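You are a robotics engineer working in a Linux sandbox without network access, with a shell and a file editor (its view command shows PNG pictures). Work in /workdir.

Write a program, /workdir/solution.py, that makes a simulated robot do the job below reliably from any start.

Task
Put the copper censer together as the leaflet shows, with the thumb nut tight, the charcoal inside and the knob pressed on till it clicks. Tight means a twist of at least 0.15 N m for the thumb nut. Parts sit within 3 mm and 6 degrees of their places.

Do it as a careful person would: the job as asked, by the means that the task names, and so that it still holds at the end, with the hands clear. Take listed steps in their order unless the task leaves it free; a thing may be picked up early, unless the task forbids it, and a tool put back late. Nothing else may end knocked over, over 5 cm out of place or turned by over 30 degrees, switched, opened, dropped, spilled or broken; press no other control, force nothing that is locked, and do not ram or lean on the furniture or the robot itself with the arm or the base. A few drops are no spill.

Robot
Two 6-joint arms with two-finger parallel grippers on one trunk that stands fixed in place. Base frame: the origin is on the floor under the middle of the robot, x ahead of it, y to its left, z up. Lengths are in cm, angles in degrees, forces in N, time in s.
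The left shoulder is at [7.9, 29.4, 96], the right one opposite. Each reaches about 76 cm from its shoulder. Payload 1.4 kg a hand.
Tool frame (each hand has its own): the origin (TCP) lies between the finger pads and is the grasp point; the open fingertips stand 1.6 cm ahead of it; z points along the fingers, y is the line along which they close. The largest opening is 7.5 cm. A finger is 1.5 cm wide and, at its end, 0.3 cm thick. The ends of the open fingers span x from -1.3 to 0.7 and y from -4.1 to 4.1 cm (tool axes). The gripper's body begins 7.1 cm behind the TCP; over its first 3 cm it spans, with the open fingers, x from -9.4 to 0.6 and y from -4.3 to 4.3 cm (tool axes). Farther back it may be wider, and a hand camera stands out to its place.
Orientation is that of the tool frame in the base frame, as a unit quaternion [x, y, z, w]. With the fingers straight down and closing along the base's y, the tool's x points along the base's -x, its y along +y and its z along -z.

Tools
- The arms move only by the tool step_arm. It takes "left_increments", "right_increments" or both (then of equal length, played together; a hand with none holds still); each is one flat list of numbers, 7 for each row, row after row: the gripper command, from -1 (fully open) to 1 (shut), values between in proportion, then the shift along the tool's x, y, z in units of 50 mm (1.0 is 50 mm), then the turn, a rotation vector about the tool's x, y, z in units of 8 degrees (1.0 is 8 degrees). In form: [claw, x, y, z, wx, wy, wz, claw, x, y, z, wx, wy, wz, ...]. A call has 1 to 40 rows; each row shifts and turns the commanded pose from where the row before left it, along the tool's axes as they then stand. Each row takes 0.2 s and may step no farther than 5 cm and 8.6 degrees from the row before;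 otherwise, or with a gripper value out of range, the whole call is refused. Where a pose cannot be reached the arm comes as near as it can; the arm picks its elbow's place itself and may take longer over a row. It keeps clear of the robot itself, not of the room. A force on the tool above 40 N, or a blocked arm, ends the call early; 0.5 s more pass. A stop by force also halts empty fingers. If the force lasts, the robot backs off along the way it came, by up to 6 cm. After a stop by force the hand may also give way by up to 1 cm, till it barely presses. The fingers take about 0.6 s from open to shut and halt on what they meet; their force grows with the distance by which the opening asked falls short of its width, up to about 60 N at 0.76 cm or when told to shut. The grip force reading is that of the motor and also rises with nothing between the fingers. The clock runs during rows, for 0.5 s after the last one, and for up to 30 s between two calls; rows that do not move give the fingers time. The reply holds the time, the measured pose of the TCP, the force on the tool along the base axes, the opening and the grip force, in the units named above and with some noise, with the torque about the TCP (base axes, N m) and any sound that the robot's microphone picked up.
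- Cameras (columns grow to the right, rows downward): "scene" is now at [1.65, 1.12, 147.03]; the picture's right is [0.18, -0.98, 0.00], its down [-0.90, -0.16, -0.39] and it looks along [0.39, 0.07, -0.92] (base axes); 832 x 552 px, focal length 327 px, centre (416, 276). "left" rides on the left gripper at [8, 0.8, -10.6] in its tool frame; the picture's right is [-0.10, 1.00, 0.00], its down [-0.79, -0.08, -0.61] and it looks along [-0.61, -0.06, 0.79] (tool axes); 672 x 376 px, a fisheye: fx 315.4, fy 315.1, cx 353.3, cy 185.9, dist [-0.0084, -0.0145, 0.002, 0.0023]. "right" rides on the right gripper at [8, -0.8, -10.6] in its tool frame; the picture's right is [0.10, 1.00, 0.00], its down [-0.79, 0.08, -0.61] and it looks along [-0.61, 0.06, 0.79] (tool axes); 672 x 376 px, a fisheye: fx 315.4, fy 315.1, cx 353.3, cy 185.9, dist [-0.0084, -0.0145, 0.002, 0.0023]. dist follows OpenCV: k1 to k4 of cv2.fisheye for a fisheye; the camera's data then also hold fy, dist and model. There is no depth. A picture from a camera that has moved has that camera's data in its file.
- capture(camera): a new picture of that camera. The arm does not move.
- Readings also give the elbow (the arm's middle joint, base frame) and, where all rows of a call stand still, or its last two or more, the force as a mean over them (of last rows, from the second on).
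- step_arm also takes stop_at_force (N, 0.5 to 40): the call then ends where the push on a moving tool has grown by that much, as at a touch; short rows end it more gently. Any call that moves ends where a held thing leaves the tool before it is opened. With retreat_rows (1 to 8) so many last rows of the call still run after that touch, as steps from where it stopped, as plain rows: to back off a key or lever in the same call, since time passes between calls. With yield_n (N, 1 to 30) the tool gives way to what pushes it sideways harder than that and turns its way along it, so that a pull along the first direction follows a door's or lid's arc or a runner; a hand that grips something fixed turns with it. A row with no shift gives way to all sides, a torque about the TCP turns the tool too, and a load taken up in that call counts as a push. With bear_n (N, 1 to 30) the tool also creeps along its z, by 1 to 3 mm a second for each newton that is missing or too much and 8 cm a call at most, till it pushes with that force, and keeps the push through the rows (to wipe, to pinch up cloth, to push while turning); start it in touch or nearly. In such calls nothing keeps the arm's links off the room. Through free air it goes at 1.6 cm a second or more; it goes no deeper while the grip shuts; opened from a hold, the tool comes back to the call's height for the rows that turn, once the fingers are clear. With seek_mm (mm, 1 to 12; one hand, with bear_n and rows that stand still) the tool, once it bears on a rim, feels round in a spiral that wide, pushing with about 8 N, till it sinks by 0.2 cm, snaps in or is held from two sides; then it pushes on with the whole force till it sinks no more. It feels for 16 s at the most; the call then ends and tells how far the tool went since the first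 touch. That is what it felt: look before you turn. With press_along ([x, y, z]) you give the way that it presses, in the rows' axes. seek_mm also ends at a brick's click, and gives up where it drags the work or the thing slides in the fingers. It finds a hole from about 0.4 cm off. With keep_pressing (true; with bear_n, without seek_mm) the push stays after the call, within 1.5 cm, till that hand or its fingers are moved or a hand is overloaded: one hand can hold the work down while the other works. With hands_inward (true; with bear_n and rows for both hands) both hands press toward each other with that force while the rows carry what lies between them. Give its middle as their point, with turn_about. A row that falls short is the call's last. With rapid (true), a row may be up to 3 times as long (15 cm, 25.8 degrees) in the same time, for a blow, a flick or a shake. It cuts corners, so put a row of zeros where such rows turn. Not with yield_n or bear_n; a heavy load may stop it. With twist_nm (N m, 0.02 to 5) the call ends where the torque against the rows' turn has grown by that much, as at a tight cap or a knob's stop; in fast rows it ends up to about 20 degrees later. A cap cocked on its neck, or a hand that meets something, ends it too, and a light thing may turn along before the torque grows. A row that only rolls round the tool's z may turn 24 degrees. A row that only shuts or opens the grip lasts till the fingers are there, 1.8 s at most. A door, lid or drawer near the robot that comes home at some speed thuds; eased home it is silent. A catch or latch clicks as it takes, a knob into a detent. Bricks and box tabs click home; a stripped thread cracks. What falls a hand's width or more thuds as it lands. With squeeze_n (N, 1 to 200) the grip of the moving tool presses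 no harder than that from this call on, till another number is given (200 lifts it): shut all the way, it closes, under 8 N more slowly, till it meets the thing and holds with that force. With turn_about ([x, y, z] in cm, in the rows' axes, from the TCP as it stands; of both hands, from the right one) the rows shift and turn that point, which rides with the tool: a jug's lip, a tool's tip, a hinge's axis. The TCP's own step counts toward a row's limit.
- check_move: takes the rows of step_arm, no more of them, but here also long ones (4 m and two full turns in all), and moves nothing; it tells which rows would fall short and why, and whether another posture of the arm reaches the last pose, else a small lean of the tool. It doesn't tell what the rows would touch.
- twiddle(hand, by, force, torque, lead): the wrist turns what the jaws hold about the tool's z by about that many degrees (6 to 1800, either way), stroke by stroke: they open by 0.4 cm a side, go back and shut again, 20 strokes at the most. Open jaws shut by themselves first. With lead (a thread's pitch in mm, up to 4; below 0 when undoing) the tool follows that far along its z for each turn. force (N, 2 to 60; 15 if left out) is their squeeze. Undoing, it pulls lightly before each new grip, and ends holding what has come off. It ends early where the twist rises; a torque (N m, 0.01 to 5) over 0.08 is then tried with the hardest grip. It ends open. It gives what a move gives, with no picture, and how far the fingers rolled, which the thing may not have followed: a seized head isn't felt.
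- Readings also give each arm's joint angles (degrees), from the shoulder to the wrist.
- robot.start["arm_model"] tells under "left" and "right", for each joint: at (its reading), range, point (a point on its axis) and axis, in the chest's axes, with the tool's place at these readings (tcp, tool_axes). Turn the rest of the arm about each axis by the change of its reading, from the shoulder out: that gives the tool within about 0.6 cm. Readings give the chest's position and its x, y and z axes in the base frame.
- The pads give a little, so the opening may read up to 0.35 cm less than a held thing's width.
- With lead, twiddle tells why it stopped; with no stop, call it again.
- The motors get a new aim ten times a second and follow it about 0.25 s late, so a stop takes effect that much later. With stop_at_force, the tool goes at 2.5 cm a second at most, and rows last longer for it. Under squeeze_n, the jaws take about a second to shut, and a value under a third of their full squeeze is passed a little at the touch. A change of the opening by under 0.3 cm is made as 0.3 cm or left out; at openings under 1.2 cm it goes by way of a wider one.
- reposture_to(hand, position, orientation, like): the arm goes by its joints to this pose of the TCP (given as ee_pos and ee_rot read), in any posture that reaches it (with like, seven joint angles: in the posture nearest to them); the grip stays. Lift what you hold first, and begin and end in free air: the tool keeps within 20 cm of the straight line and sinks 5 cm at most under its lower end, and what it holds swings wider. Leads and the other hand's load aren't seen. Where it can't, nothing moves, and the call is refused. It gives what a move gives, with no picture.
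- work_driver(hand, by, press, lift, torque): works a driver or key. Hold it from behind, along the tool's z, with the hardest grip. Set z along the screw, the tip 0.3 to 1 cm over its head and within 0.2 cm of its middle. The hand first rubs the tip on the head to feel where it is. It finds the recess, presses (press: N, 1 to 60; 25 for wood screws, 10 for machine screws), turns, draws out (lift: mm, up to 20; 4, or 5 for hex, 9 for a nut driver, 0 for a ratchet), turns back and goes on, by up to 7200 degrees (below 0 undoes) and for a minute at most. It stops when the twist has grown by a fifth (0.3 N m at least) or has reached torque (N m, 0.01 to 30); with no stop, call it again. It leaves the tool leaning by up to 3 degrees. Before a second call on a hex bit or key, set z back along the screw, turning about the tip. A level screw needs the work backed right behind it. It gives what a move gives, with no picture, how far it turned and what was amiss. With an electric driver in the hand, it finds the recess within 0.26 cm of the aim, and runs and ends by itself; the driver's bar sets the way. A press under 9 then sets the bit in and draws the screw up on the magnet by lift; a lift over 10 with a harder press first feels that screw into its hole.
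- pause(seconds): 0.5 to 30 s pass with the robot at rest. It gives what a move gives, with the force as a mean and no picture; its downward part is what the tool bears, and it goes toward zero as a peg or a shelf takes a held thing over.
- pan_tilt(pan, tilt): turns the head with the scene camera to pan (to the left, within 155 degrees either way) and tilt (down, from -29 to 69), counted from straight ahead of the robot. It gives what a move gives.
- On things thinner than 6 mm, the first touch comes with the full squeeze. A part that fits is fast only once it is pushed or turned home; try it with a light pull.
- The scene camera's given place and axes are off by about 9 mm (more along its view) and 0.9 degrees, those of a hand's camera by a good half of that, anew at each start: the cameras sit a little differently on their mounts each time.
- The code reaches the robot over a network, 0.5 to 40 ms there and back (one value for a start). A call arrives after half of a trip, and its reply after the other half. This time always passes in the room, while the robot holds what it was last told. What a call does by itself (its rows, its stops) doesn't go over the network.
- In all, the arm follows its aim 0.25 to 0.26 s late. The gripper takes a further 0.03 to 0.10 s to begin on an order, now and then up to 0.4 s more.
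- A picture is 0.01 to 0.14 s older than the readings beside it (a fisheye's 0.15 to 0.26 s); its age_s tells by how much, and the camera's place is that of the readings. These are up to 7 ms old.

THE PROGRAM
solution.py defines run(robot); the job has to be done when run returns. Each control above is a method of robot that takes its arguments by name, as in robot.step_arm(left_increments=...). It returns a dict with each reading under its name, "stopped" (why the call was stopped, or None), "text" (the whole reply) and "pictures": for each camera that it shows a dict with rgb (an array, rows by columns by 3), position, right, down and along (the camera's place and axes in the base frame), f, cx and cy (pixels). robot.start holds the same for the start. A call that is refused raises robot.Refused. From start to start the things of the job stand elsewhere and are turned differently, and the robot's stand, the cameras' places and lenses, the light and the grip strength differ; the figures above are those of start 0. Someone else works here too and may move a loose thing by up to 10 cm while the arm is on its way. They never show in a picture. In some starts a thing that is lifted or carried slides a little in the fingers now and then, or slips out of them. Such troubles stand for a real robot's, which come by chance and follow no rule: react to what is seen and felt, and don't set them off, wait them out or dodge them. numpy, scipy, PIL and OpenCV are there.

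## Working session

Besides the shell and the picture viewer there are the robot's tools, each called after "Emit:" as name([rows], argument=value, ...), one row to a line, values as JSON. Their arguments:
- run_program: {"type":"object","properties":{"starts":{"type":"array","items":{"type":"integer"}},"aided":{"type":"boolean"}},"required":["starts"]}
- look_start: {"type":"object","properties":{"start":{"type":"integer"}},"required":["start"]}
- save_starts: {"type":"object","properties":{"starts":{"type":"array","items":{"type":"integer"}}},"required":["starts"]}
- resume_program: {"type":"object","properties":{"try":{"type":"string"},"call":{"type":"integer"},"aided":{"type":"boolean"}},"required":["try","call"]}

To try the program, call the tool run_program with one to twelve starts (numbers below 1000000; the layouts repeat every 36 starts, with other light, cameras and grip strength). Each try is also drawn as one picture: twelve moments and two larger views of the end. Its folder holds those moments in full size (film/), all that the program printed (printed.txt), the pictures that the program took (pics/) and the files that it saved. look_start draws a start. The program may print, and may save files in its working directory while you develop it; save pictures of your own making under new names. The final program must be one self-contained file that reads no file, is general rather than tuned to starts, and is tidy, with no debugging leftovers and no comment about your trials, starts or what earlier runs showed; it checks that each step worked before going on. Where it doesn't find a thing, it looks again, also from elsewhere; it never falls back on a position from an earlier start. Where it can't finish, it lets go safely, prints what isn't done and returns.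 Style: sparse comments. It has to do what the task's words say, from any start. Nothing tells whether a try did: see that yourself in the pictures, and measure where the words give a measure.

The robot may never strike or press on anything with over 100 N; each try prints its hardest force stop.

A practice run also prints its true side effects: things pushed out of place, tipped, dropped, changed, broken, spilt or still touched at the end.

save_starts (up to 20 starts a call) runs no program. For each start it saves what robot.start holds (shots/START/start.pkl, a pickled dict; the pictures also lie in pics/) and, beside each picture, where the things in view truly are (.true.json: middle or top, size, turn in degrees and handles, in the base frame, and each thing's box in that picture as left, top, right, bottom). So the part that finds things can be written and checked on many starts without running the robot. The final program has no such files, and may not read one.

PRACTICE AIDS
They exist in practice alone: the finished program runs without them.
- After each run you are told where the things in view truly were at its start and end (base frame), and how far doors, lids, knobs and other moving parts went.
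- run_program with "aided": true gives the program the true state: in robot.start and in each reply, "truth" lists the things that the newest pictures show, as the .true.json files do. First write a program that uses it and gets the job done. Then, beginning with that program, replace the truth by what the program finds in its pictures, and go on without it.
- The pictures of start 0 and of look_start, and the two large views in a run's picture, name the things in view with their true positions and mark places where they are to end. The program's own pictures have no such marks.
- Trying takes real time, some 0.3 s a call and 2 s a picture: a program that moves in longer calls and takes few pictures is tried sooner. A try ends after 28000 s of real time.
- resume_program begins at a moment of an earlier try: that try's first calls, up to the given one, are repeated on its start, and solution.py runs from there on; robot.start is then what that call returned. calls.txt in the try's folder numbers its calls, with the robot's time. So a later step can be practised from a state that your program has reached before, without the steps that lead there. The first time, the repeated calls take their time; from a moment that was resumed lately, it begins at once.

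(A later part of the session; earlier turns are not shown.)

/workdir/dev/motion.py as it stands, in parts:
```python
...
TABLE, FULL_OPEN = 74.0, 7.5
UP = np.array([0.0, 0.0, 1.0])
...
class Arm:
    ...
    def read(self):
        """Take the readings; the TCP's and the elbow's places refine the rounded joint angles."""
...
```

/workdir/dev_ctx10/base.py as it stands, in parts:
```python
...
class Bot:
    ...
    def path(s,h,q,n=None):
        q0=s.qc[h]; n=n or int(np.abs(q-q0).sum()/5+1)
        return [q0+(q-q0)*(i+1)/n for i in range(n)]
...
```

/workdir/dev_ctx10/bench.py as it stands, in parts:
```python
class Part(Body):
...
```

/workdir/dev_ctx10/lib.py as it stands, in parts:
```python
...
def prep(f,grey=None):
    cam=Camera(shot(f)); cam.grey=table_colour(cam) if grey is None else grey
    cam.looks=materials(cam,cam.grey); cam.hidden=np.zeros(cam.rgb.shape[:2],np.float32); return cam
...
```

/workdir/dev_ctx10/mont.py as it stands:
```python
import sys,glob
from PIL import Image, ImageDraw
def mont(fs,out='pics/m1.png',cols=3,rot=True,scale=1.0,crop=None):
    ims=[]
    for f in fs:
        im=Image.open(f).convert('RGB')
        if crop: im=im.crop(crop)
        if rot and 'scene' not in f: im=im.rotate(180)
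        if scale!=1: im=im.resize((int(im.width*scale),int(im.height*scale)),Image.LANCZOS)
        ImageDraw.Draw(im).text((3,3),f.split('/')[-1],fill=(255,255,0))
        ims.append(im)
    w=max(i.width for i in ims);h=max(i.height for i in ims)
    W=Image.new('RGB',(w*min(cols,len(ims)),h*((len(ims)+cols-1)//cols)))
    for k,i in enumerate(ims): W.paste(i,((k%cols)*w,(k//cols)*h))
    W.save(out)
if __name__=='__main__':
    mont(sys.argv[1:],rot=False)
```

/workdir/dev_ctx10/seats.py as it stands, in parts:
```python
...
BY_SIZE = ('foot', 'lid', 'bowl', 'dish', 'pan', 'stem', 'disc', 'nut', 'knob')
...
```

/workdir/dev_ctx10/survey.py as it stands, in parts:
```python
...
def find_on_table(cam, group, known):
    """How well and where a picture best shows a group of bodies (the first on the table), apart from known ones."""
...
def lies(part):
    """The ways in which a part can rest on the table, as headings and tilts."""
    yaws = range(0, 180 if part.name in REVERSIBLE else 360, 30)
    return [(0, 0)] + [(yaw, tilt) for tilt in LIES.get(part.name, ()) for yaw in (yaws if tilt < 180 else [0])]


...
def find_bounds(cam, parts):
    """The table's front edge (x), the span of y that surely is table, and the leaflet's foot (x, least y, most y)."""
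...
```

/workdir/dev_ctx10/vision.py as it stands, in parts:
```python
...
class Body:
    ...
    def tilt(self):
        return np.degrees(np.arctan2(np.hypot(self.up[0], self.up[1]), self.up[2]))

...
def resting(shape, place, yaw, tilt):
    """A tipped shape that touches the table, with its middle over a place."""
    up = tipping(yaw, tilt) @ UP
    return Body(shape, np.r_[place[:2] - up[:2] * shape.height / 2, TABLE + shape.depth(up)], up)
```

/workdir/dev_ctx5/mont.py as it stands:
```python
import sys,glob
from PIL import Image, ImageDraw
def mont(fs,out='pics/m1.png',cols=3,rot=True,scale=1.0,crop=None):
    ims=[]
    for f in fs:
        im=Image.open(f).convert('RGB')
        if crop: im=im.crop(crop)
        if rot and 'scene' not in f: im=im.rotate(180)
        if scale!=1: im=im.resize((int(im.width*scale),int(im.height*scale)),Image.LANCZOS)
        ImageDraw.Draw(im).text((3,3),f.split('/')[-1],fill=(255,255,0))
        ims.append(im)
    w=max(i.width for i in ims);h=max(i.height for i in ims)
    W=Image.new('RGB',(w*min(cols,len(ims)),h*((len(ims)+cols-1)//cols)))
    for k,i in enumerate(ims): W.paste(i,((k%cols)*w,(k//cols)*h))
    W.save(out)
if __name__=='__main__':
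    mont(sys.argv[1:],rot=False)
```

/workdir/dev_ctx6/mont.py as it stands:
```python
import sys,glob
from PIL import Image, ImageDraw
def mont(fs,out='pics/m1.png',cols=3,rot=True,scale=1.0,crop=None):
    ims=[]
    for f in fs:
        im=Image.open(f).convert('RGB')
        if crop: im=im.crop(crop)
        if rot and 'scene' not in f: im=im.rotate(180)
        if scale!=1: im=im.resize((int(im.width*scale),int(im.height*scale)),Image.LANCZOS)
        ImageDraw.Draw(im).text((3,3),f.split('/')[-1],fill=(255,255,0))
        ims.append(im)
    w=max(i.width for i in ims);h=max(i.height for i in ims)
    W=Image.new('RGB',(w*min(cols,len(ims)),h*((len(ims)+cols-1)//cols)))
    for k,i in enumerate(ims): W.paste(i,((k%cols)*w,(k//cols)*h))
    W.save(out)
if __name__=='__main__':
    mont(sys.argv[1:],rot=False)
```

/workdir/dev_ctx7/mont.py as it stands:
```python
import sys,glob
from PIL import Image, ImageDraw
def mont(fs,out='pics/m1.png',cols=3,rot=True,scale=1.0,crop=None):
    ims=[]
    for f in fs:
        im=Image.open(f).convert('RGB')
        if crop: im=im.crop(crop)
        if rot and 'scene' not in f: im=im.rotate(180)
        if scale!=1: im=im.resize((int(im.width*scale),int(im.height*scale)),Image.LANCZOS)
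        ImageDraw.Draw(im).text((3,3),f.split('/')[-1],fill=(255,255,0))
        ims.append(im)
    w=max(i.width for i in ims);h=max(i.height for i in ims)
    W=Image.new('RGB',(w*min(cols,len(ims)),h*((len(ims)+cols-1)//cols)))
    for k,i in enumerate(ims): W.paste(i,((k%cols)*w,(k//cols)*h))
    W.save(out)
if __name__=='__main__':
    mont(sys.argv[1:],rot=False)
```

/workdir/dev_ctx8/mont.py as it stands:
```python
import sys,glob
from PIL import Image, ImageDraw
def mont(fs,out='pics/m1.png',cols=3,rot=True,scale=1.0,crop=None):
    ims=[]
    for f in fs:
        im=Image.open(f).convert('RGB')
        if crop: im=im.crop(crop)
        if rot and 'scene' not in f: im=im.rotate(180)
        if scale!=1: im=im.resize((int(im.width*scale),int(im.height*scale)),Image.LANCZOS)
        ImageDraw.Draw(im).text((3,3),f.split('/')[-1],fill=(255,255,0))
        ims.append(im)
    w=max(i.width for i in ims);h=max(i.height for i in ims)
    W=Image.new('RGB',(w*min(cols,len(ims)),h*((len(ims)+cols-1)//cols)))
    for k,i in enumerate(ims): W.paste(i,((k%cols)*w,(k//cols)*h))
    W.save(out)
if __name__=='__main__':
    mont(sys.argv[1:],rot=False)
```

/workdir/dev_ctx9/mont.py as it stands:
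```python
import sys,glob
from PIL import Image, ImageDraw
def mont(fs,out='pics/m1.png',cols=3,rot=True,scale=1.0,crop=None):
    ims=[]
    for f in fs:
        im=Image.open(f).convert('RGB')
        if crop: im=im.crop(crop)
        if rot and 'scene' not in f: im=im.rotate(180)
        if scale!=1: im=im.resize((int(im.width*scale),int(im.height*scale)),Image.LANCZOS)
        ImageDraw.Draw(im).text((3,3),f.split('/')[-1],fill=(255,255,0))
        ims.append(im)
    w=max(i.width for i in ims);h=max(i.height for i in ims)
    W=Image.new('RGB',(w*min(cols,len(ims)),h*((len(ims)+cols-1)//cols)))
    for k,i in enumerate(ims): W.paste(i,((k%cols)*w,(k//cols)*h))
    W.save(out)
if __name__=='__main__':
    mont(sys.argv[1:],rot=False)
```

```bash
cd /workdir
python3 - <<'EOF'
import glob,json,re
L=[l.split() for l in open('runs/045_start294/calls.txt')]
L=[l for l in L if l and l[0].isdigit()]
print([ (l[0],l[1]) for l in L if l[3]=='pan_tilt'])
fs=sorted(glob.glob('runs/045_start294/pics/*.json'))
for f in fs:
    n=int(f.split('/')[-1][:3])
    if 440<n<720:
        j=json.load(open(f)); print(f.split('/')[-1][:-5],[round(v,1) for v in j['position']],end='; ')
EOF
echo; cat dev/lib.py | head -90
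```

```text
[('3', '9.2'), ('52', '107.2'), ('498', '926.3')]
444_right [35.3, -14.4, 97.4]; 447_right [37.7, -34.0, 88.9]; 451_right [37.8, -34.4, 85.3]; 454_right [37.7, -34.9, 84.3]; 460_right [37.6, -34.6, 86.4]; 463_right [35.0, -14.6, 99.5]; 466_right [35.1, -14.5, 97.6]; 472_right [35.1, -14.4, 96.2]; 478_right [35.1, -14.4, 96.2]; 484_right [35.1, -14.4, 96.2]; 488_right [35.1, -14.4, 96.1]; 495_right [35.2, -14.3, 96.1]; 502_right [35.1, -14.3, 96.1]; 507_right [35.1, -14.3, 96.1]; 516_right [35.1, -14.3, 96.1]; 525_right [35.1, -14.3, 96.1]; 530_right [35.2, -14.2, 96.1]; 537_right [35.1, -14.2, 96.3]; 542_right [35.1, -14.2, 96.3]; 550_scene [3.1, -0.0, 148.2]; 553_right [34.8, -33.5, 86.5]; 556_right [36.0, -33.8, 84.8]; 564_right [35.8, -33.9, 88.1]; 567_right [35.6, -33.9, 88.4]; 571_right [35.4, -33.7, 85.4]; 574_right [35.5, -33.7, 84.3]; 578_right [35.6, -33.7, 86.5]; 581_right [35.1, -14.6, 99.2]; 584_right [35.2, -14.4, 97.4]; 591_right [35.4, -14.3, 96.3]; 598_right [35.2, -14.5, 96.6]; 606_right [35.4, -14.5, 96.7]; 612_right [35.9, -14.2, 98.6]; 614_right [35.9, -14.2, 98.6]; 617_right [42.6, -23.1, 93.8]; 620_right [42.7, -23.7, 90.5]; 623_right [42.9, -23.3, 88.0]; 629_right [42.9, -23.2, 90.6]; 632_right [35.1, -14.5, 103.8]; 635_right [34.7, -14.7, 101.0]; 645_right [34.8, -14.5, 100.6]; 652_right [34.9, -14.5, 99.2]; 658_right [34.5, -14.7, 102.3]; 662_right [32.1, -4.1, 91.2]; 666_right [31.8, -4.1, 87.8]; 669_right [31.9, -3.9, 85.5]; 673_right [31.8, -4.2, 87.4]; 676_right [35.9, -13.8, 107.3]; 679_right [36.1, -13.9, 104.7]; 691_right [36.3, -13.7, 104.5]; 699_right [36.5, -13.5, 103.1]; 
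import os, sys, json, glob, pickle
from PIL import Image
for _f in ('motion','vision','shapes','sight','fingers','survey','seats','bench','plan'):
    if os.path.exists(f'/workdir/dev/{_f}.py'): exec(compile(open(f'/workdir/dev/{_f}.py').read(), _f+'.py', 'exec'))
np.set_printoptions(precision=2, suppress=True, linewidth=170)
def shot(f):
    s=json.load(open(f[:-4]+'.json')); s['rgb']=np.array(Image.open(f).convert('RGB')); return s
def truth_of(st):
    th={}
    for c in ['scene','left','right']:
        for t in json.load(open(f'/workdir/shots/{st%36}/pics/000_{c}.true.json'))['things']: th[t['name'].split()[-1]]=t
    return {k:np.r_[t['centre'][:2],74.] for k,t in th.items() if k!='leaflet'}
def zoom(cam,bodies,size=330,pad=8,rot=True,gamma=.7,pts=None,box=None):
    O=[b.outline(cam,[o for o in bodies if o is not b]) for b in bodies]
    uv=np.vstack([o[1] for o in O]+[np.zeros((0,2))])
    if box is None:
        if not len(uv): return np.zeros((size,size,3),np.uint8)
        c=(uv.min(0)+uv.max(0))/2; h=(uv.max(0)-uv.min(0)).max()/2+pad
    else: c,h=np.array(box[:2]),box[2]
    s=size/2/h*(-1 if rot and cam.dist is not None else 1)
    M=np.array([[s,0,size/2-s*c[0]],[0,s,size/2-s*c[1]]])
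    im=(255*(np.clip(cv2.warpAffine(cam.rgb,M,(size,size),flags=cv2.INTER_CUBIC),0,255)/255)**gamma).astype(np.uint8)
    for P,col in ((uv,(0,255,255)),(pts,(255,0,0))):
        if P is not None:
            for p in P@M[:,:2].T+M[:,2]: cv2.circle(im,tuple(int(v*16) for v in p),14,col,-1,cv2.LINE_AA,4)
    return im
def sheet(ims,cols,out='/workdir/pics/m1.png'):
    ims=list(ims)
    while len(ims)%cols: ims.append(np.zeros_like(ims[0]))
    Image.fromarray(np.vstack([np.hstack(ims[i:i+cols]) for i in range(0,len(ims),cols)])).save(out)
def label(im,t): cv2.putText(im,t,(3,13),0,.45,(255,255,0),1,cv2.LINE_AA); return im
def shots(run):
    log=pickle.load(open(f'/workdir/runs/{run}/log.pkl','rb'))
    fs=sorted((f for f in glob.glob(f'/workdir/runs/{run}/pics/*.png') if '/000_' not in f),key=lambda f:int(f.split('/')[-1].split('_')[0]))
    L=[l for l in log if isinstance(l,dict) and l['control']=='capture']
    assert len(fs)==len(L),(len(fs),len(L))
    for f,l in zip(fs,L):
        l['file']=f; l['cam']=l['args']['camera']
        l['T']={t['name'].split()[-1]:np.r_[t['centre'][:2],t['foot_top_z'][0]] for t in l['reply'].get('truth',[]) if t['name']!='leaflet'}
    return L
CAL=[f'008_start{i}' for i in (3,7,10,17,25,31)]
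def prep(f,grey=None):
    cam=Camera(shot(f)); cam.grey=table_colour(cam) if grey is None else grey
    cam.looks=materials(cam,cam.grey); cam.hidden=np.zeros(cam.rgb.shape[:2],np.float32); return cam
def trust(offset, weight, reach): return weight / (1 + (offset / (0.22 * reach)) ** 2) ** 2
def camfit(cam,B,sched=(8,6,4,3,2,2)):
    '''true camera pose from bodies at their true places'''
    for reach in sched:
        H=np.diag([1/9]*3+[1/.1**2]*3); g=np.zeros(6); n=0;ss=0
        for b in B:
            X,nr,off,w,_=match(cam,b,[o for o in B if o is not b],reach)
            if len(X)<5: continue
            G=pull(cam,X,nr); J=-np.c_[G,np.cross(X-cam.at,G)]; w=trust(off,w,reach)
            H+=J.T@(J*w[:,None]); g+=J.T@(w*off); n+=w.sum(); ss+=(w*off**2).sum()
        d=np.linalg.solve(H,g); cam.at=cam.at+d[:3]; cam.R=turn(d[3:])@cam.R
    return n,(ss/max(n,1))**.5,np.sqrt(np.diag(np.linalg.inv(H)))*.5
def camstart(cam,B):
    P=[];U=[];W=[]
    for b in B:
        m=b.point(b.shape.height/2); far=np.linalg.norm(m-cam.at)
        if not cam.sees(cam.project(m),10): continue
        sc,nb=search(cam,b,.6+.1*far,scales=(.93,1,1.07))
        if sc>.5: P.append(m);U.append(cam.project(nb.point(b.shape.height/2)));W.append(sc)
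    if not P: return 0
    from scipy.optimize import least_squares
    at,R=cam.at.copy(),cam.R.copy(); P=np.array(P);U=np.array(U)
    def f(x):
        cam.at=at+x[:3]; cam.R=turn(x[3:])@R
        return np.r_[(cam.project(P)-U).ravel()/2,x[:3]/1.0,x[3:]/.06]
    f(least_squares(f,np.zeros(6),loss='soft_l1').x); return len(P)
def dbg(*a): pass
def dbg_look(*a): pass
def replay(run):
    """logged looks of a run: (entry, cam, standing parts, held body, truth)"""
    log=pickle.load(open(f'/workdir/runs/{run}/log.pkl','rb'))
    fs=sorted((f for f in glob.glob(f'/workdir/runs/{run}/pics/*.png') if '/000_' not in f),key=lambda f:int(f.split('/')[-1].split('_')[0]))
    L=[l for l in log if l and l['control']=='capture']
    fs=fs[len(fs)-len(L):]
    for f,l in zip(fs,L): l['file']=f; l['T']={t['name'].split()[-1]:t for t in l['reply'].get('truth',[])}
    return L
def load_look(l):
    k=l['look']; cam=prep(l['file'],k['grey']); cam.at,cam.R=k['at'],k['R']
    cam.hidden=finger_mask(cam,k['p'],k['Rt'],k['w'])
    P={}
    for n,(at,up) in k['bodies'].items(): P[n]=Part(n,at); P[n].up=up
    return cam,P,(Body(SHAPES[k['load']],*k['held']) if k['load'] else None)
```

```bash
cd /workdir; cat dev/survey.py; sed -n 1,62p dev/hands.py; grep -n "def recover" -A22 dev/task.py; grep -n "def choose_site" -A22 dev/plan.py; cat dev/plantest.py
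```

```text
def on_level(cam, point, z):
    """Where the ray through a point meets the level z."""
    return cam.at + (point - cam.at) * (z - cam.at[2]) / (point[2] - cam.at[2])


def ring(n):
    angle = np.arange(n) * 2 * np.pi / n
    return np.c_[np.cos(angle), np.sin(angle), 0 * angle]


def table_around(cam, body):
    """The share of the ground round a body that looks like the table."""
    rings = np.stack([np.r_[body.middle()[:2], TABLE] + ring(24) * (body.shape.radius + gap) for gap in (1.2, 2.2)])
    free = np.isinf(body.hit(cam.at, unit(rings.reshape(-1, 3) - cam.at))[0])
    return float(sample(cam.looks['table'], cam.project(rings)).ravel()[free].mean())


def find_on_table(cam, group, known):
    """How well and where a picture best shows a group of bodies (the first on the table), apart from known ones."""
    base = group[0]
    least = 0.75 if base.shape.stuff[0] == 'black' else 0.55 if base.shape.solid else 0.4
    best, half = (least, None), np.mean([b.middle() for b in group], 0) - base.at
    steps = np.arange(-4, 4.1, 0.5)
    tile = np.stack(np.meshgrid(steps, steps, [min(base.shape.height / 2, 2.5)]), -1)[:, :, 0]
    for x in np.arange(25, 78, 7.0):
        for y in np.arange(-56, 57, 7.0):
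            at = np.array([x - half[0], y - half[1], base.at[2]])
            uv = cam.project([x, y, TABLE] + tile)
            if (sample(cam.looks[base.shape.stuff[0]], uv) * cam.sees(uv)).sum() < 4:
                continue
            for reach, scales in ((4.0, (1.0,)), (0.8, (0.95, 1.05))):
                score, shift = search(cam, [b.moved(np.eye(3), at - base.at) for b in group], reach, scales=scales)
                at = on_level(cam, at + shift + half, base.at[2] + half[2]) - half
            ray = unit(at + half - cam.at)[None]
            if score and score > best[0] and all(np.isinf(other.hit(cam.at, ray)[0][0]) for other in known):
                score *= ramp(table_around(cam, Body(base.shape, at, base.up)), 0.1, 0.45)
                best = max(best, (score, at), key=lambda b: b[0])
    return best


def lies(part):
    """The ways in which a part can rest on the table, as headings and tilts."""
    yaws = range(0, 180 if part.name in REVERSIBLE else 360, 30)
    return [(0, 0)] + [(yaw, tilt) for tilt in LIES.get(part.name, ()) for yaw in (yaws if tilt < 180 else [0])]


def in_view(cam, body, others):
    """The share of a body that the picture should show."""
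    X = np.vstack([body.middle(), body.middle() + ring(8) * (body.shape.radius + 0.5)])
    uv, far = cam.project(X), np.linalg.norm(X - cam.at, axis=1)
    free = cam.sees(uv, 10) & (sample(cam.hidden, uv[None])[0] < 0.5)
    for other in others:
        free &= other.hit(cam.at, unit(X - cam.at))[0] > far
    return free.mean()


def within(body, other):
    """Tell whether a body would stand inside a larger one."""
    radii = body.shape.radius, other.shape.radius
    return radii[0] < radii[1] and np.linalg.norm(body.middle() - other.middle()) < 0.4 * radii[1] + radii[0] * 1.3


def find_bounds(cam, parts):
    """The table's front edge (x), the span of y that surely is table, and the leaflet's foot (x, least y, most y)."""
    low = min(part.at[1] - part.shape.radius for part in parts)
    high = max(part.at[1] + part.shape.radius for part in parts)
    xs, ys = np.arange(18, 85, 0.5), np.arange(low - 5, high + 5, 0.5)
    uv = cam.project(np.stack(np.meshgrid(xs, ys, [TABLE], indexing='ij'), -1)[:, :, 0])
    table = sample(cam.looks['table'], uv)[:, np.abs(ys - (low + high) / 2) < 20].mean(1) > 0.8
    front = min([part.at[0] - part.shape.radius for part in parts] + list(xs[table][:1] + 2.0))
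    colour = sample(cv2.blur(cam.rgb, (3, 3)), uv) / cam.grey
    paper = (colour.min(2) > 1.05) & (colour[..., 1] > 1.13) & (xs > front + 15)[:, None]
    rows = np.flatnonzero(paper.sum(1) > 40)
    if not len(rows):
        return front, (low, high), (max(part.at[0] + part.shape.radius for part in parts), low, high)
    span = ys[paper[rows[0]:rows[0] + 6].mean(0) > 0.5]
    return front, (low, high), (xs[rows[0]] - 1.0, np.median(span) - 24, np.median(span) + 24)


def require(missing):
    if missing:
        raise Trouble('cannot find the ' + ', the '.join(NAMES[part.name] for part in missing))


class Handler(Planner):
    """Takes parts up and puts them down."""

    def find(self, cam, groups):
        """Search a picture for lost groups of parts; gives those that it does not show."""
        for group in groups:
            base = group[0]
            fallen = self.bounds is not None and base.name in LIES
            poses = lies(base) if fallen else [(0, 0)]
            ways = [group] if base.fitted else [[resting(base.shape, base.at, *pose)] for pose in poses]
            _, at, way = max(((*find_on_table(cam, way, self.standing()), way) for way in ways), key=lambda f: f[0])
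            if at is not None:
                shift = at - way[0].at
                for part, body in zip(group, way):
                    part.at, part.up, part.doubt = body.at + shift, body.up, 2.0 if self.bounds is None else 1.0
                    part.lost, part.missed, part.fallen = False, False, fallen
                dbg('found', base.name, round(_, 2), at, round(base.tilt()), (base.middle() - TRUTH[base.name]['centre'])[:2] if base.name in TRUTH else '')
        return [group for group in groups if group[0].lost]

    def survey(self):
        """Park both arms and find the parts in the scene picture; the hands look for what that does not show.

        Gives the parts that are not to be found."""
        for arm in self.arms:
            self.park(arm)
        cam = self.scene()
        for group in self.groups():
            score = search(cam, group, 1.2, [part for part in self.standing() if part not in group])[0]
            dbg('   still', group[0].name, score)
            for part in group:
                part.lost = group[0].missed or (score is not None and score < 0.4)
        lost = [part for part in self.parts.values() if part.lost and all(arm.load is not part for arm in self.arms)]
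        groups = self.find(cam, grouped(lost))
        if groups:
            groups = self.find(self.scene(50), groups)
        if self.bounds is None and self.standing():
            self.bounds = find_bounds(cam, self.standing())
        for aside in (14, 30, 0) if self.bounds else ():
            for arm in self.arms:
                if groups and not arm.load:
                    self.overlook(arm, aside)
                    groups = self.find(arm.view, groups)
        return [group[0] for group in groups]

    def overlook(self, arm, aside):
        """Look over the table with a hand's camera."""
        middle = np.array([self.bounds[0] + 15, np.mean(self.bounds[1]), TABLE])
        top = max(part.top() for part in self.parts.values())
        p = np.array([min(middle[0] - 8, 40), middle[1] * 0.5 + arm.side * aside, max(TABLE + 19, top + 8)])
        self.travel(arm, p, attitude(arm.heading(middle), 16))
        self.look(arm)

    def get_bearings(self):
        """Find the parts, then look with each hand's camera, which also shows how far the scene camera is off."""
        require(self.survey())
352:    def recover(self):
353-        """Free the hands, look for everything anew and stand up what has fallen."""
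354-        self.free_hands()
355-        missing = self.survey()
356-        for part in missing:
357-            if part.route and np.linalg.norm((part.at - self.seat('foot'))[:2]) < 4 and not self.parts['foot'].lost:
358-                self.leave(part)
359-        require([part for part in missing if part.lost])
360-        for arm in self.arms:
361-            if arm.load:
362-                arm.load.fallen = arm.load.name in LIES
363-                self.put_aside(arm)
364-        for part in self.standing():
365-            if part.fallen:
366-                self.set_upright(part)
367-
368-    def persist(self, step, *arguments):
369-        for self.retries in range(ATTEMPTS):
370-            try:
371-                if self.retries:
372-                    self.recover()
373-                return step(*arguments)
374-            except SETBACKS as trouble:
234:    def choose_site(self):
235-        """Where to build: the likeliest places are each thought through to the end of the job."""
236-        foot = self.parts['foot']
237-        spots, gaps = self.spots(foot, self.others(foot))
238-        spots, gaps = np.vstack([foot.at, spots]), np.c_[np.full(len(gaps), 9), gaps]
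239-        far = np.array([np.linalg.norm(spots[:, :2] - arm.base, axis=1) for arm in self.arms])
240-        strain = 4 * np.maximum(36 - far.min(0), 0) + 5 * np.maximum(far.min(0) - 44, 0)
241-        strain[far.min(0) > NUT_REACH - 1.5] += HOPELESS
242-        crowding = (40 * (gaps < 1.2) + 1.5 * np.clip(4 - gaps, 0, 3)).sum(0)
243-        promise = strain + 2 * np.clip(far.max(0) - 46, 0, 20) + crowding
244-        promise[0] = strain[0] - 100
245-        best = (np.inf, foot.at)
246-        for _ in range(14):
247-            k = promise.argmin()
248-            best = min(best, (strain[k] + self.clearing_moves(spots[k])[0], spots[k]), key=lambda b: b[0])
249-            promise[np.linalg.norm(spots - spots[k], axis=1) < 3] = np.inf
250-        return best[1]
exec(open('/workdir/dev/lib.py').read())
for _f in ('hands','right','task'): exec(compile(open(f'/workdir/dev/{_f}.py').read(), _f+'.py', 'exec'))
import time
from multiprocessing import Pool
class FakeRobot:
    def __init__(s,st): s.start=pickle.load(open(f'/workdir/shots/{st}/start.pkl','rb'))
class Sim(Builder):
    def pick(self,p,r):
        f=lambda y,at: f"/{y-r.arm.heading(at):.0f}" if abs(y-r.arm.heading(at))>1 else ''
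        self.out.append(f"{p.name}:{r.arm.name[0]}{r.lean}{f(r.yaw,p.at)}"+('' if r.end[2]>TABLE+1 else '>')+('!'*(self.leeway//5)))
        p.at=r.end+np.r_[self.rng.normal(0,.2,2),0]*(r.end[2]<TABLE+1)*self.noisy
    def put_down(self,*a): pass
def setup(st,seed=0):
    B=Sim(FakeRobot(st)); T=truth_of(st); B.rng=rng=np.random.default_rng(seed*100+st); B.out=[]; B.noisy=k=seed>0
    g=np.r_[rng.normal(0,.7,2),0]*k
    B.parts={n:Part(n,T[n]+g+np.r_[rng.normal(0,.2,2),0]*k) for n in T}
    for a in B.arms: a.twist=np.radians(rng.normal(0,2,3))*k; a.shift=rng.normal(0,.4,3)*k
    fr=min(p.at[0]-p.shape.radius for p in B.parts.values()); lf=None
    for c in ['scene','left','right']:
        for x in json.load(open(f'/workdir/shots/{st}/pics/000_{c}.true.json'))['things']:
            if x['name']=='leaflet': lf=x['centre']
    leaf=(lf[0]-10.6,lf[1]-24,lf[1]+24) if lf else (max(max(p.at[0]+p.shape.radius for p in B.parts.values())+3,fr+28),-25,25)
    B.bounds=(fr-1,(min(p.at[1]-p.shape.radius for p in B.parts.values()),max(p.at[1]+p.shape.radius for p in B.parts.values())),leaf)
    return B,fr,lf
def one(job):
    st,seed=job; t=time.time(); B,fr,lf=setup(st,seed); rng=B.rng
    try:
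        B.place_foot(); site=B.seat('foot'); B.out.insert(0,f"{site[:2].round()} d{min(np.linalg.norm(site[:2]-a.base) for a in B.arms):.0f}")
        moved=rng.choice(list(SEATS)[1:]) if seed>1 else None
        for n in list(SEATS)[1:]:
            p=B.parts[n]
            if n==moved:
                for _ in range(100):
                    at=p.at+np.r_[unit(rng.normal(0,1,2))*rng.uniform(4,10),0]
                    if at[0]>fr+p.shape.radius and at[0]+p.shape.radius+2<B.bounds[2][0] and min(np.linalg.norm(at[:2]-a.base) for a in B.arms)<63 and all(np.linalg.norm((o.at-at)[:2])>o.shape.radius+p.shape.radius+1.5 for o in B.others(p)): p.at=at; B.out.append(f'(moved to {at[:2].round()})'); break
            B.fetch(n); p.fitted=True; p.at=B.seat(n)
            if n=='nut' and seed:
                d=np.r_[rng.normal(0,1,2),0]
                for q in B.groups()[0]: q.at=q.at+d
    except Trouble as e: B.out.append('FAIL '+str(e))
    return f"{st}.{seed} "+' '.join(B.out)+f' {time.time()-t:.0f}s'
if __name__=='__main__':
    seeds=[int(a) for a in sys.argv[1].split(',')]
    for r in Pool(2).imap(one,[(st,s) for s in seeds for st in [int(a) for a in sys.argv[2:]] or range(36)]): print(r,flush=True)
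```

```bash
cd /workdir; python3 - <<'EOF'
import sys; sys.path.insert(0,'dev')
from mont import mont
mont([f'runs/045_start294/pics/{n}_right.png' for n in '454 460 466 472 478 484 507 542 578 584 598 606'.split()],out='pics/m1.png',cols=4,rot=False,crop=(200,0,520,260))
EOF
sed -n 415,500p runs/045_start294/calls.txt | awk '{printf "%s %s %s; ", $1,$2,substr($4,1,4)}'
```

```text
415 805.7 capt; 416 807.8 step; 417 808.8 paus; 418 808.9 capt; 419 811.3 step; 420 813.4 step; 421 815.6 step; 422 817.5 step; 423 818.6 paus; 424 818.6 capt; 425 820.7 step; 426 821.6 step; 427 823.8 step; 428 825.5 step; 429 826.5 paus; 430 826.6 capt; 431 828.8 step; 432 829.8 step; 433 831.5 step; 434 832.5 paus; 435 832.6 capt; 436 834.8 step; 437 836.4 step; 438 837.4 paus; 439 837.4 capt; 440 839.7 step; 441 841.8 step; 442 844.0 step; 443 846.1 step; 444 847.5 step; 445 848.5 paus; 446 848.5 capt; 447 850.8 step; 448 852.9 step; 449 855.1 step; 450 857.2 step; 451 858.8 step; 452 859.8 paus; 453 859.8 capt; 454 862.1 step; 455 863.0 step; 456 864.6 step; 457 865.6 paus; 458 865.6 capt; 459 867.9 step; 460 868.9 step; 461 871.0 step; 462 873.2 step; 463 875.3 step; 464 877.1 step; 465 878.1 paus; 466 878.1 capt; 467 880.4 step; 468 881.3 step; 469 883.5 step; 470 885.6 step; 471 887.8 step; 472 889.9 step; 473 891.9 step; 474 892.9 paus; 475 892.9 capt; 476 895.2 step; 477 896.1 step; 478 897.6 step; 479 898.7 paus; 480 898.7 capt; 481 900.9 step; 482 901.9 step; 483 904.0 step; 484 906.2 step; 485 907.5 step; 486 908.6 paus; 487 908.6 capt; 488 910.8 step; 489 911.8 step; 490 913.5 step; 491 914.5 paus; 492 914.6 capt; 493 916.6 step; 494 917.5 step; 495 918.7 step; 496 920.2 step; 497 925.2 step; 498 926.3 pan_; 499 926.3 capt; 500 931.5 step; 
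```

View /workdir/pics/m1.png

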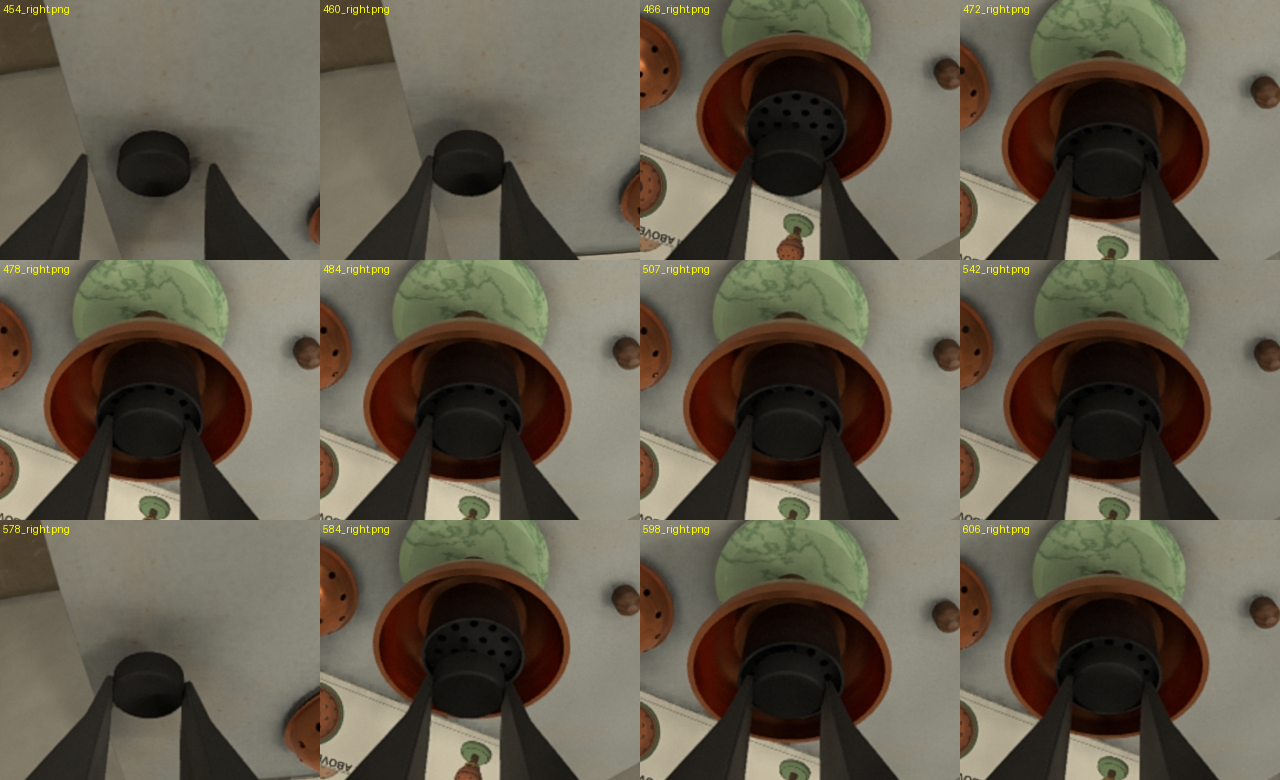

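```bash
cd /workdir; cat > dev/t42.py <<'EOF'
# ghosts: search for a second copy of each part
exec(open('/workdir/dev/lib.py').read())
from multiprocessing import Pool
def one(run):
    out=[]
    fs=sorted(glob.glob(f'/workdir/runs/{run}/pics/*_scene.png'))
    cam=prep(fs[1]); known=[]
    for n in BY_SIZE:
        s,at=find_on_table(cam,[Part(n,TABLE*UP)],known)
        if at is not None: known.append(Part(n,at))
    b=find_bounds(cam,known)
    out.append(f'{run} {len(known)} front {b[0]:.0f} leaflet {np.round(b[2])}')
    for p in known:
        if p.name=='foot': continue
        ways=[resting(p.shape,p.at,*pose) for pose in (lies(p)[:1]+lies(p)[1::3])]
        r=[(find_on_table(cam,[w],known),w) for w in ways]
        (s,at),w=max(r,key=lambda f:f[0][0])
        if at is not None: out.append(f'    ghost {p.name} {s:.2f} {at[:2].round()} tilt {w.tilt():.0f} real {p.at[:2].round()} beyond {at[0]+p.shape.radius-b[2][0]:.1f}')
    return '\n'.join(out)
if __name__=='__main__':
    for r in Pool(2).imap(one,[d.split('/')[-1] for d in sorted(glob.glob('/workdir/runs/04[45]_*'))]): print(r,flush=True)
EOF
time OMP_NUM_THREADS=1 timeout 560 python3 dev/t42.py
```

```text
044_start272 9 front 33 leaflet [ 63. -28.  20.]
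    ghost dish 0.74 [40. 27.] tilt 180 real [40. 27.] beyond -20.2
044_start273 9 front 33 leaflet [ 66. -35.  13.]
    ghost dish 0.88 [38.  3.] tilt 0 real [38.  3.] beyond -24.7
044_start274 9 front 28 leaflet [ 56. -30.  18.]
    ghost dish 0.90 [44. 17.] tilt 0 real [44. 17.] beyond -9.8
044_start275 9 front 33 leaflet [ 66. -18.  30.]
    ghost dish 0.77 [44. 24.] tilt 180 real [44. 24.] beyond -19.5
    ghost knob 0.61 [72. 16.] tilt 90 real [53. 35.] beyond 6.3
044_start276 9 front 38 leaflet [ 70. -21.  27.]
044_start277 9 front 22 leaflet [ 52. -21.  27.]
    ghost dish 0.90 [28. 14.] tilt 0 real [28. 14.] beyond -21.9
044_start278 9 front 36 leaflet [ 68. -32.  16.]
    ghost dish 0.73 [45. 17.] tilt 180 real [45. 17.] beyond -19.7
044_start279 9 front 32 leaflet [64. -6. 42.]
    ghost dish 0.67 [54. 43.] tilt 90 real [56. 44.] beyond -7.2
044_start280 9 front 38 leaflet [ 71. -14.  34.]
    ghost dish 0.92 [48. 24.] tilt 0 real [48. 25.] beyond -20.3
044_start281 9 front 38 leaflet [ 70. -29.  19.]
    ghost dish 0.77 [42. 24.] tilt 180 real [42. 24.] beyond -25.0
044_start282 9 front 31 leaflet [ 64. -37.  11.]
    ghost dish 0.91 [37. 16.] tilt 0 real [37. 16.] beyond -24.3
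    ghost nut 0.98 [33. -6.] tilt 0 real [33. -6.] beyond -29.9
044_start283 9 front 43 leaflet [ 76. -27.  21.]
    ghost dish 0.91 [50. 24.] tilt 0 real [51. 24.] beyond -23.4
045_start284 9 front 32 leaflet [ 64. -29.  19.]
    ghost dish 0.89 [40. 12.] tilt 0 real [40. 12.] beyond -21.2
045_start285 9 front 37 leaflet [ 66. -25.  23.]
045_start286 9 front 37 leaflet [ 70. -28.  20.]
    ghost dish 0.79 [53. 21.] tilt 90 real [54. 21.] beyond -14.4
045_start287 9 front 28 leaflet [ 58. -20.  28.]
    ghost bowl 0.58 [59. -7.] tilt 43 real [40. 32.] beyond 6.2
    ghost dish 0.90 [34. 20.] tilt 0 real [34. 20.] beyond -20.3
045_start288 9 front 30 leaflet [ 63. -16.  32.]
    ghost dish 0.90 [34. 17.] tilt 0 real [34. 17.] beyond -26.3
045_start289 9 front 33 leaflet [ 65. -23.  25.]
    ghost dish 0.65 [39. 26.] tilt 90 real [40. 27.] beyond -22.9
045_start290 9 front 32 leaflet [ 61. -25.  23.]
    ghost dish 0.81 [36. 22.] tilt 180 real [36. 22.] beyond -22.1
045_start291 9 front 27 leaflet [ 60. -21.  27.]
    ghost bowl 0.57 [ 60. -11.] tilt 43 real [53. -5.] beyond 5.5
    ghost dish 0.89 [35. 18.] tilt 0 real [35. 18.] beyond -21.4
    ghost disc 0.76 [79. 18.] tilt 0 real [ 58. -31.] beyond 20.9
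045_start292 9 front 34 leaflet [ 66. -24.  24.]
    ghost dish 0.91 [44. 14.] tilt 0 real [44. 14.] beyond -18.8
045_start293 9 front 32 leaflet [ 62. -30.  18.]
    ghost dish 0.92 [38. 18.] tilt 0 real [38. 18.] beyond -21.7
045_start294 9 front 32 leaflet [ 62. -28.  20.]
    ghost dish 0.81 [41. 24.] tilt 0 real [41. 24.] beyond -17.9
045_start295 9 front 42 leaflet [ 74. -33.  15.]
    ghost dish 0.76 [47. 19.] tilt 180 real [47. 19.] beyond -23.9
real	2m44.669s
user	5m11.540s
sys	0m0.438s
```

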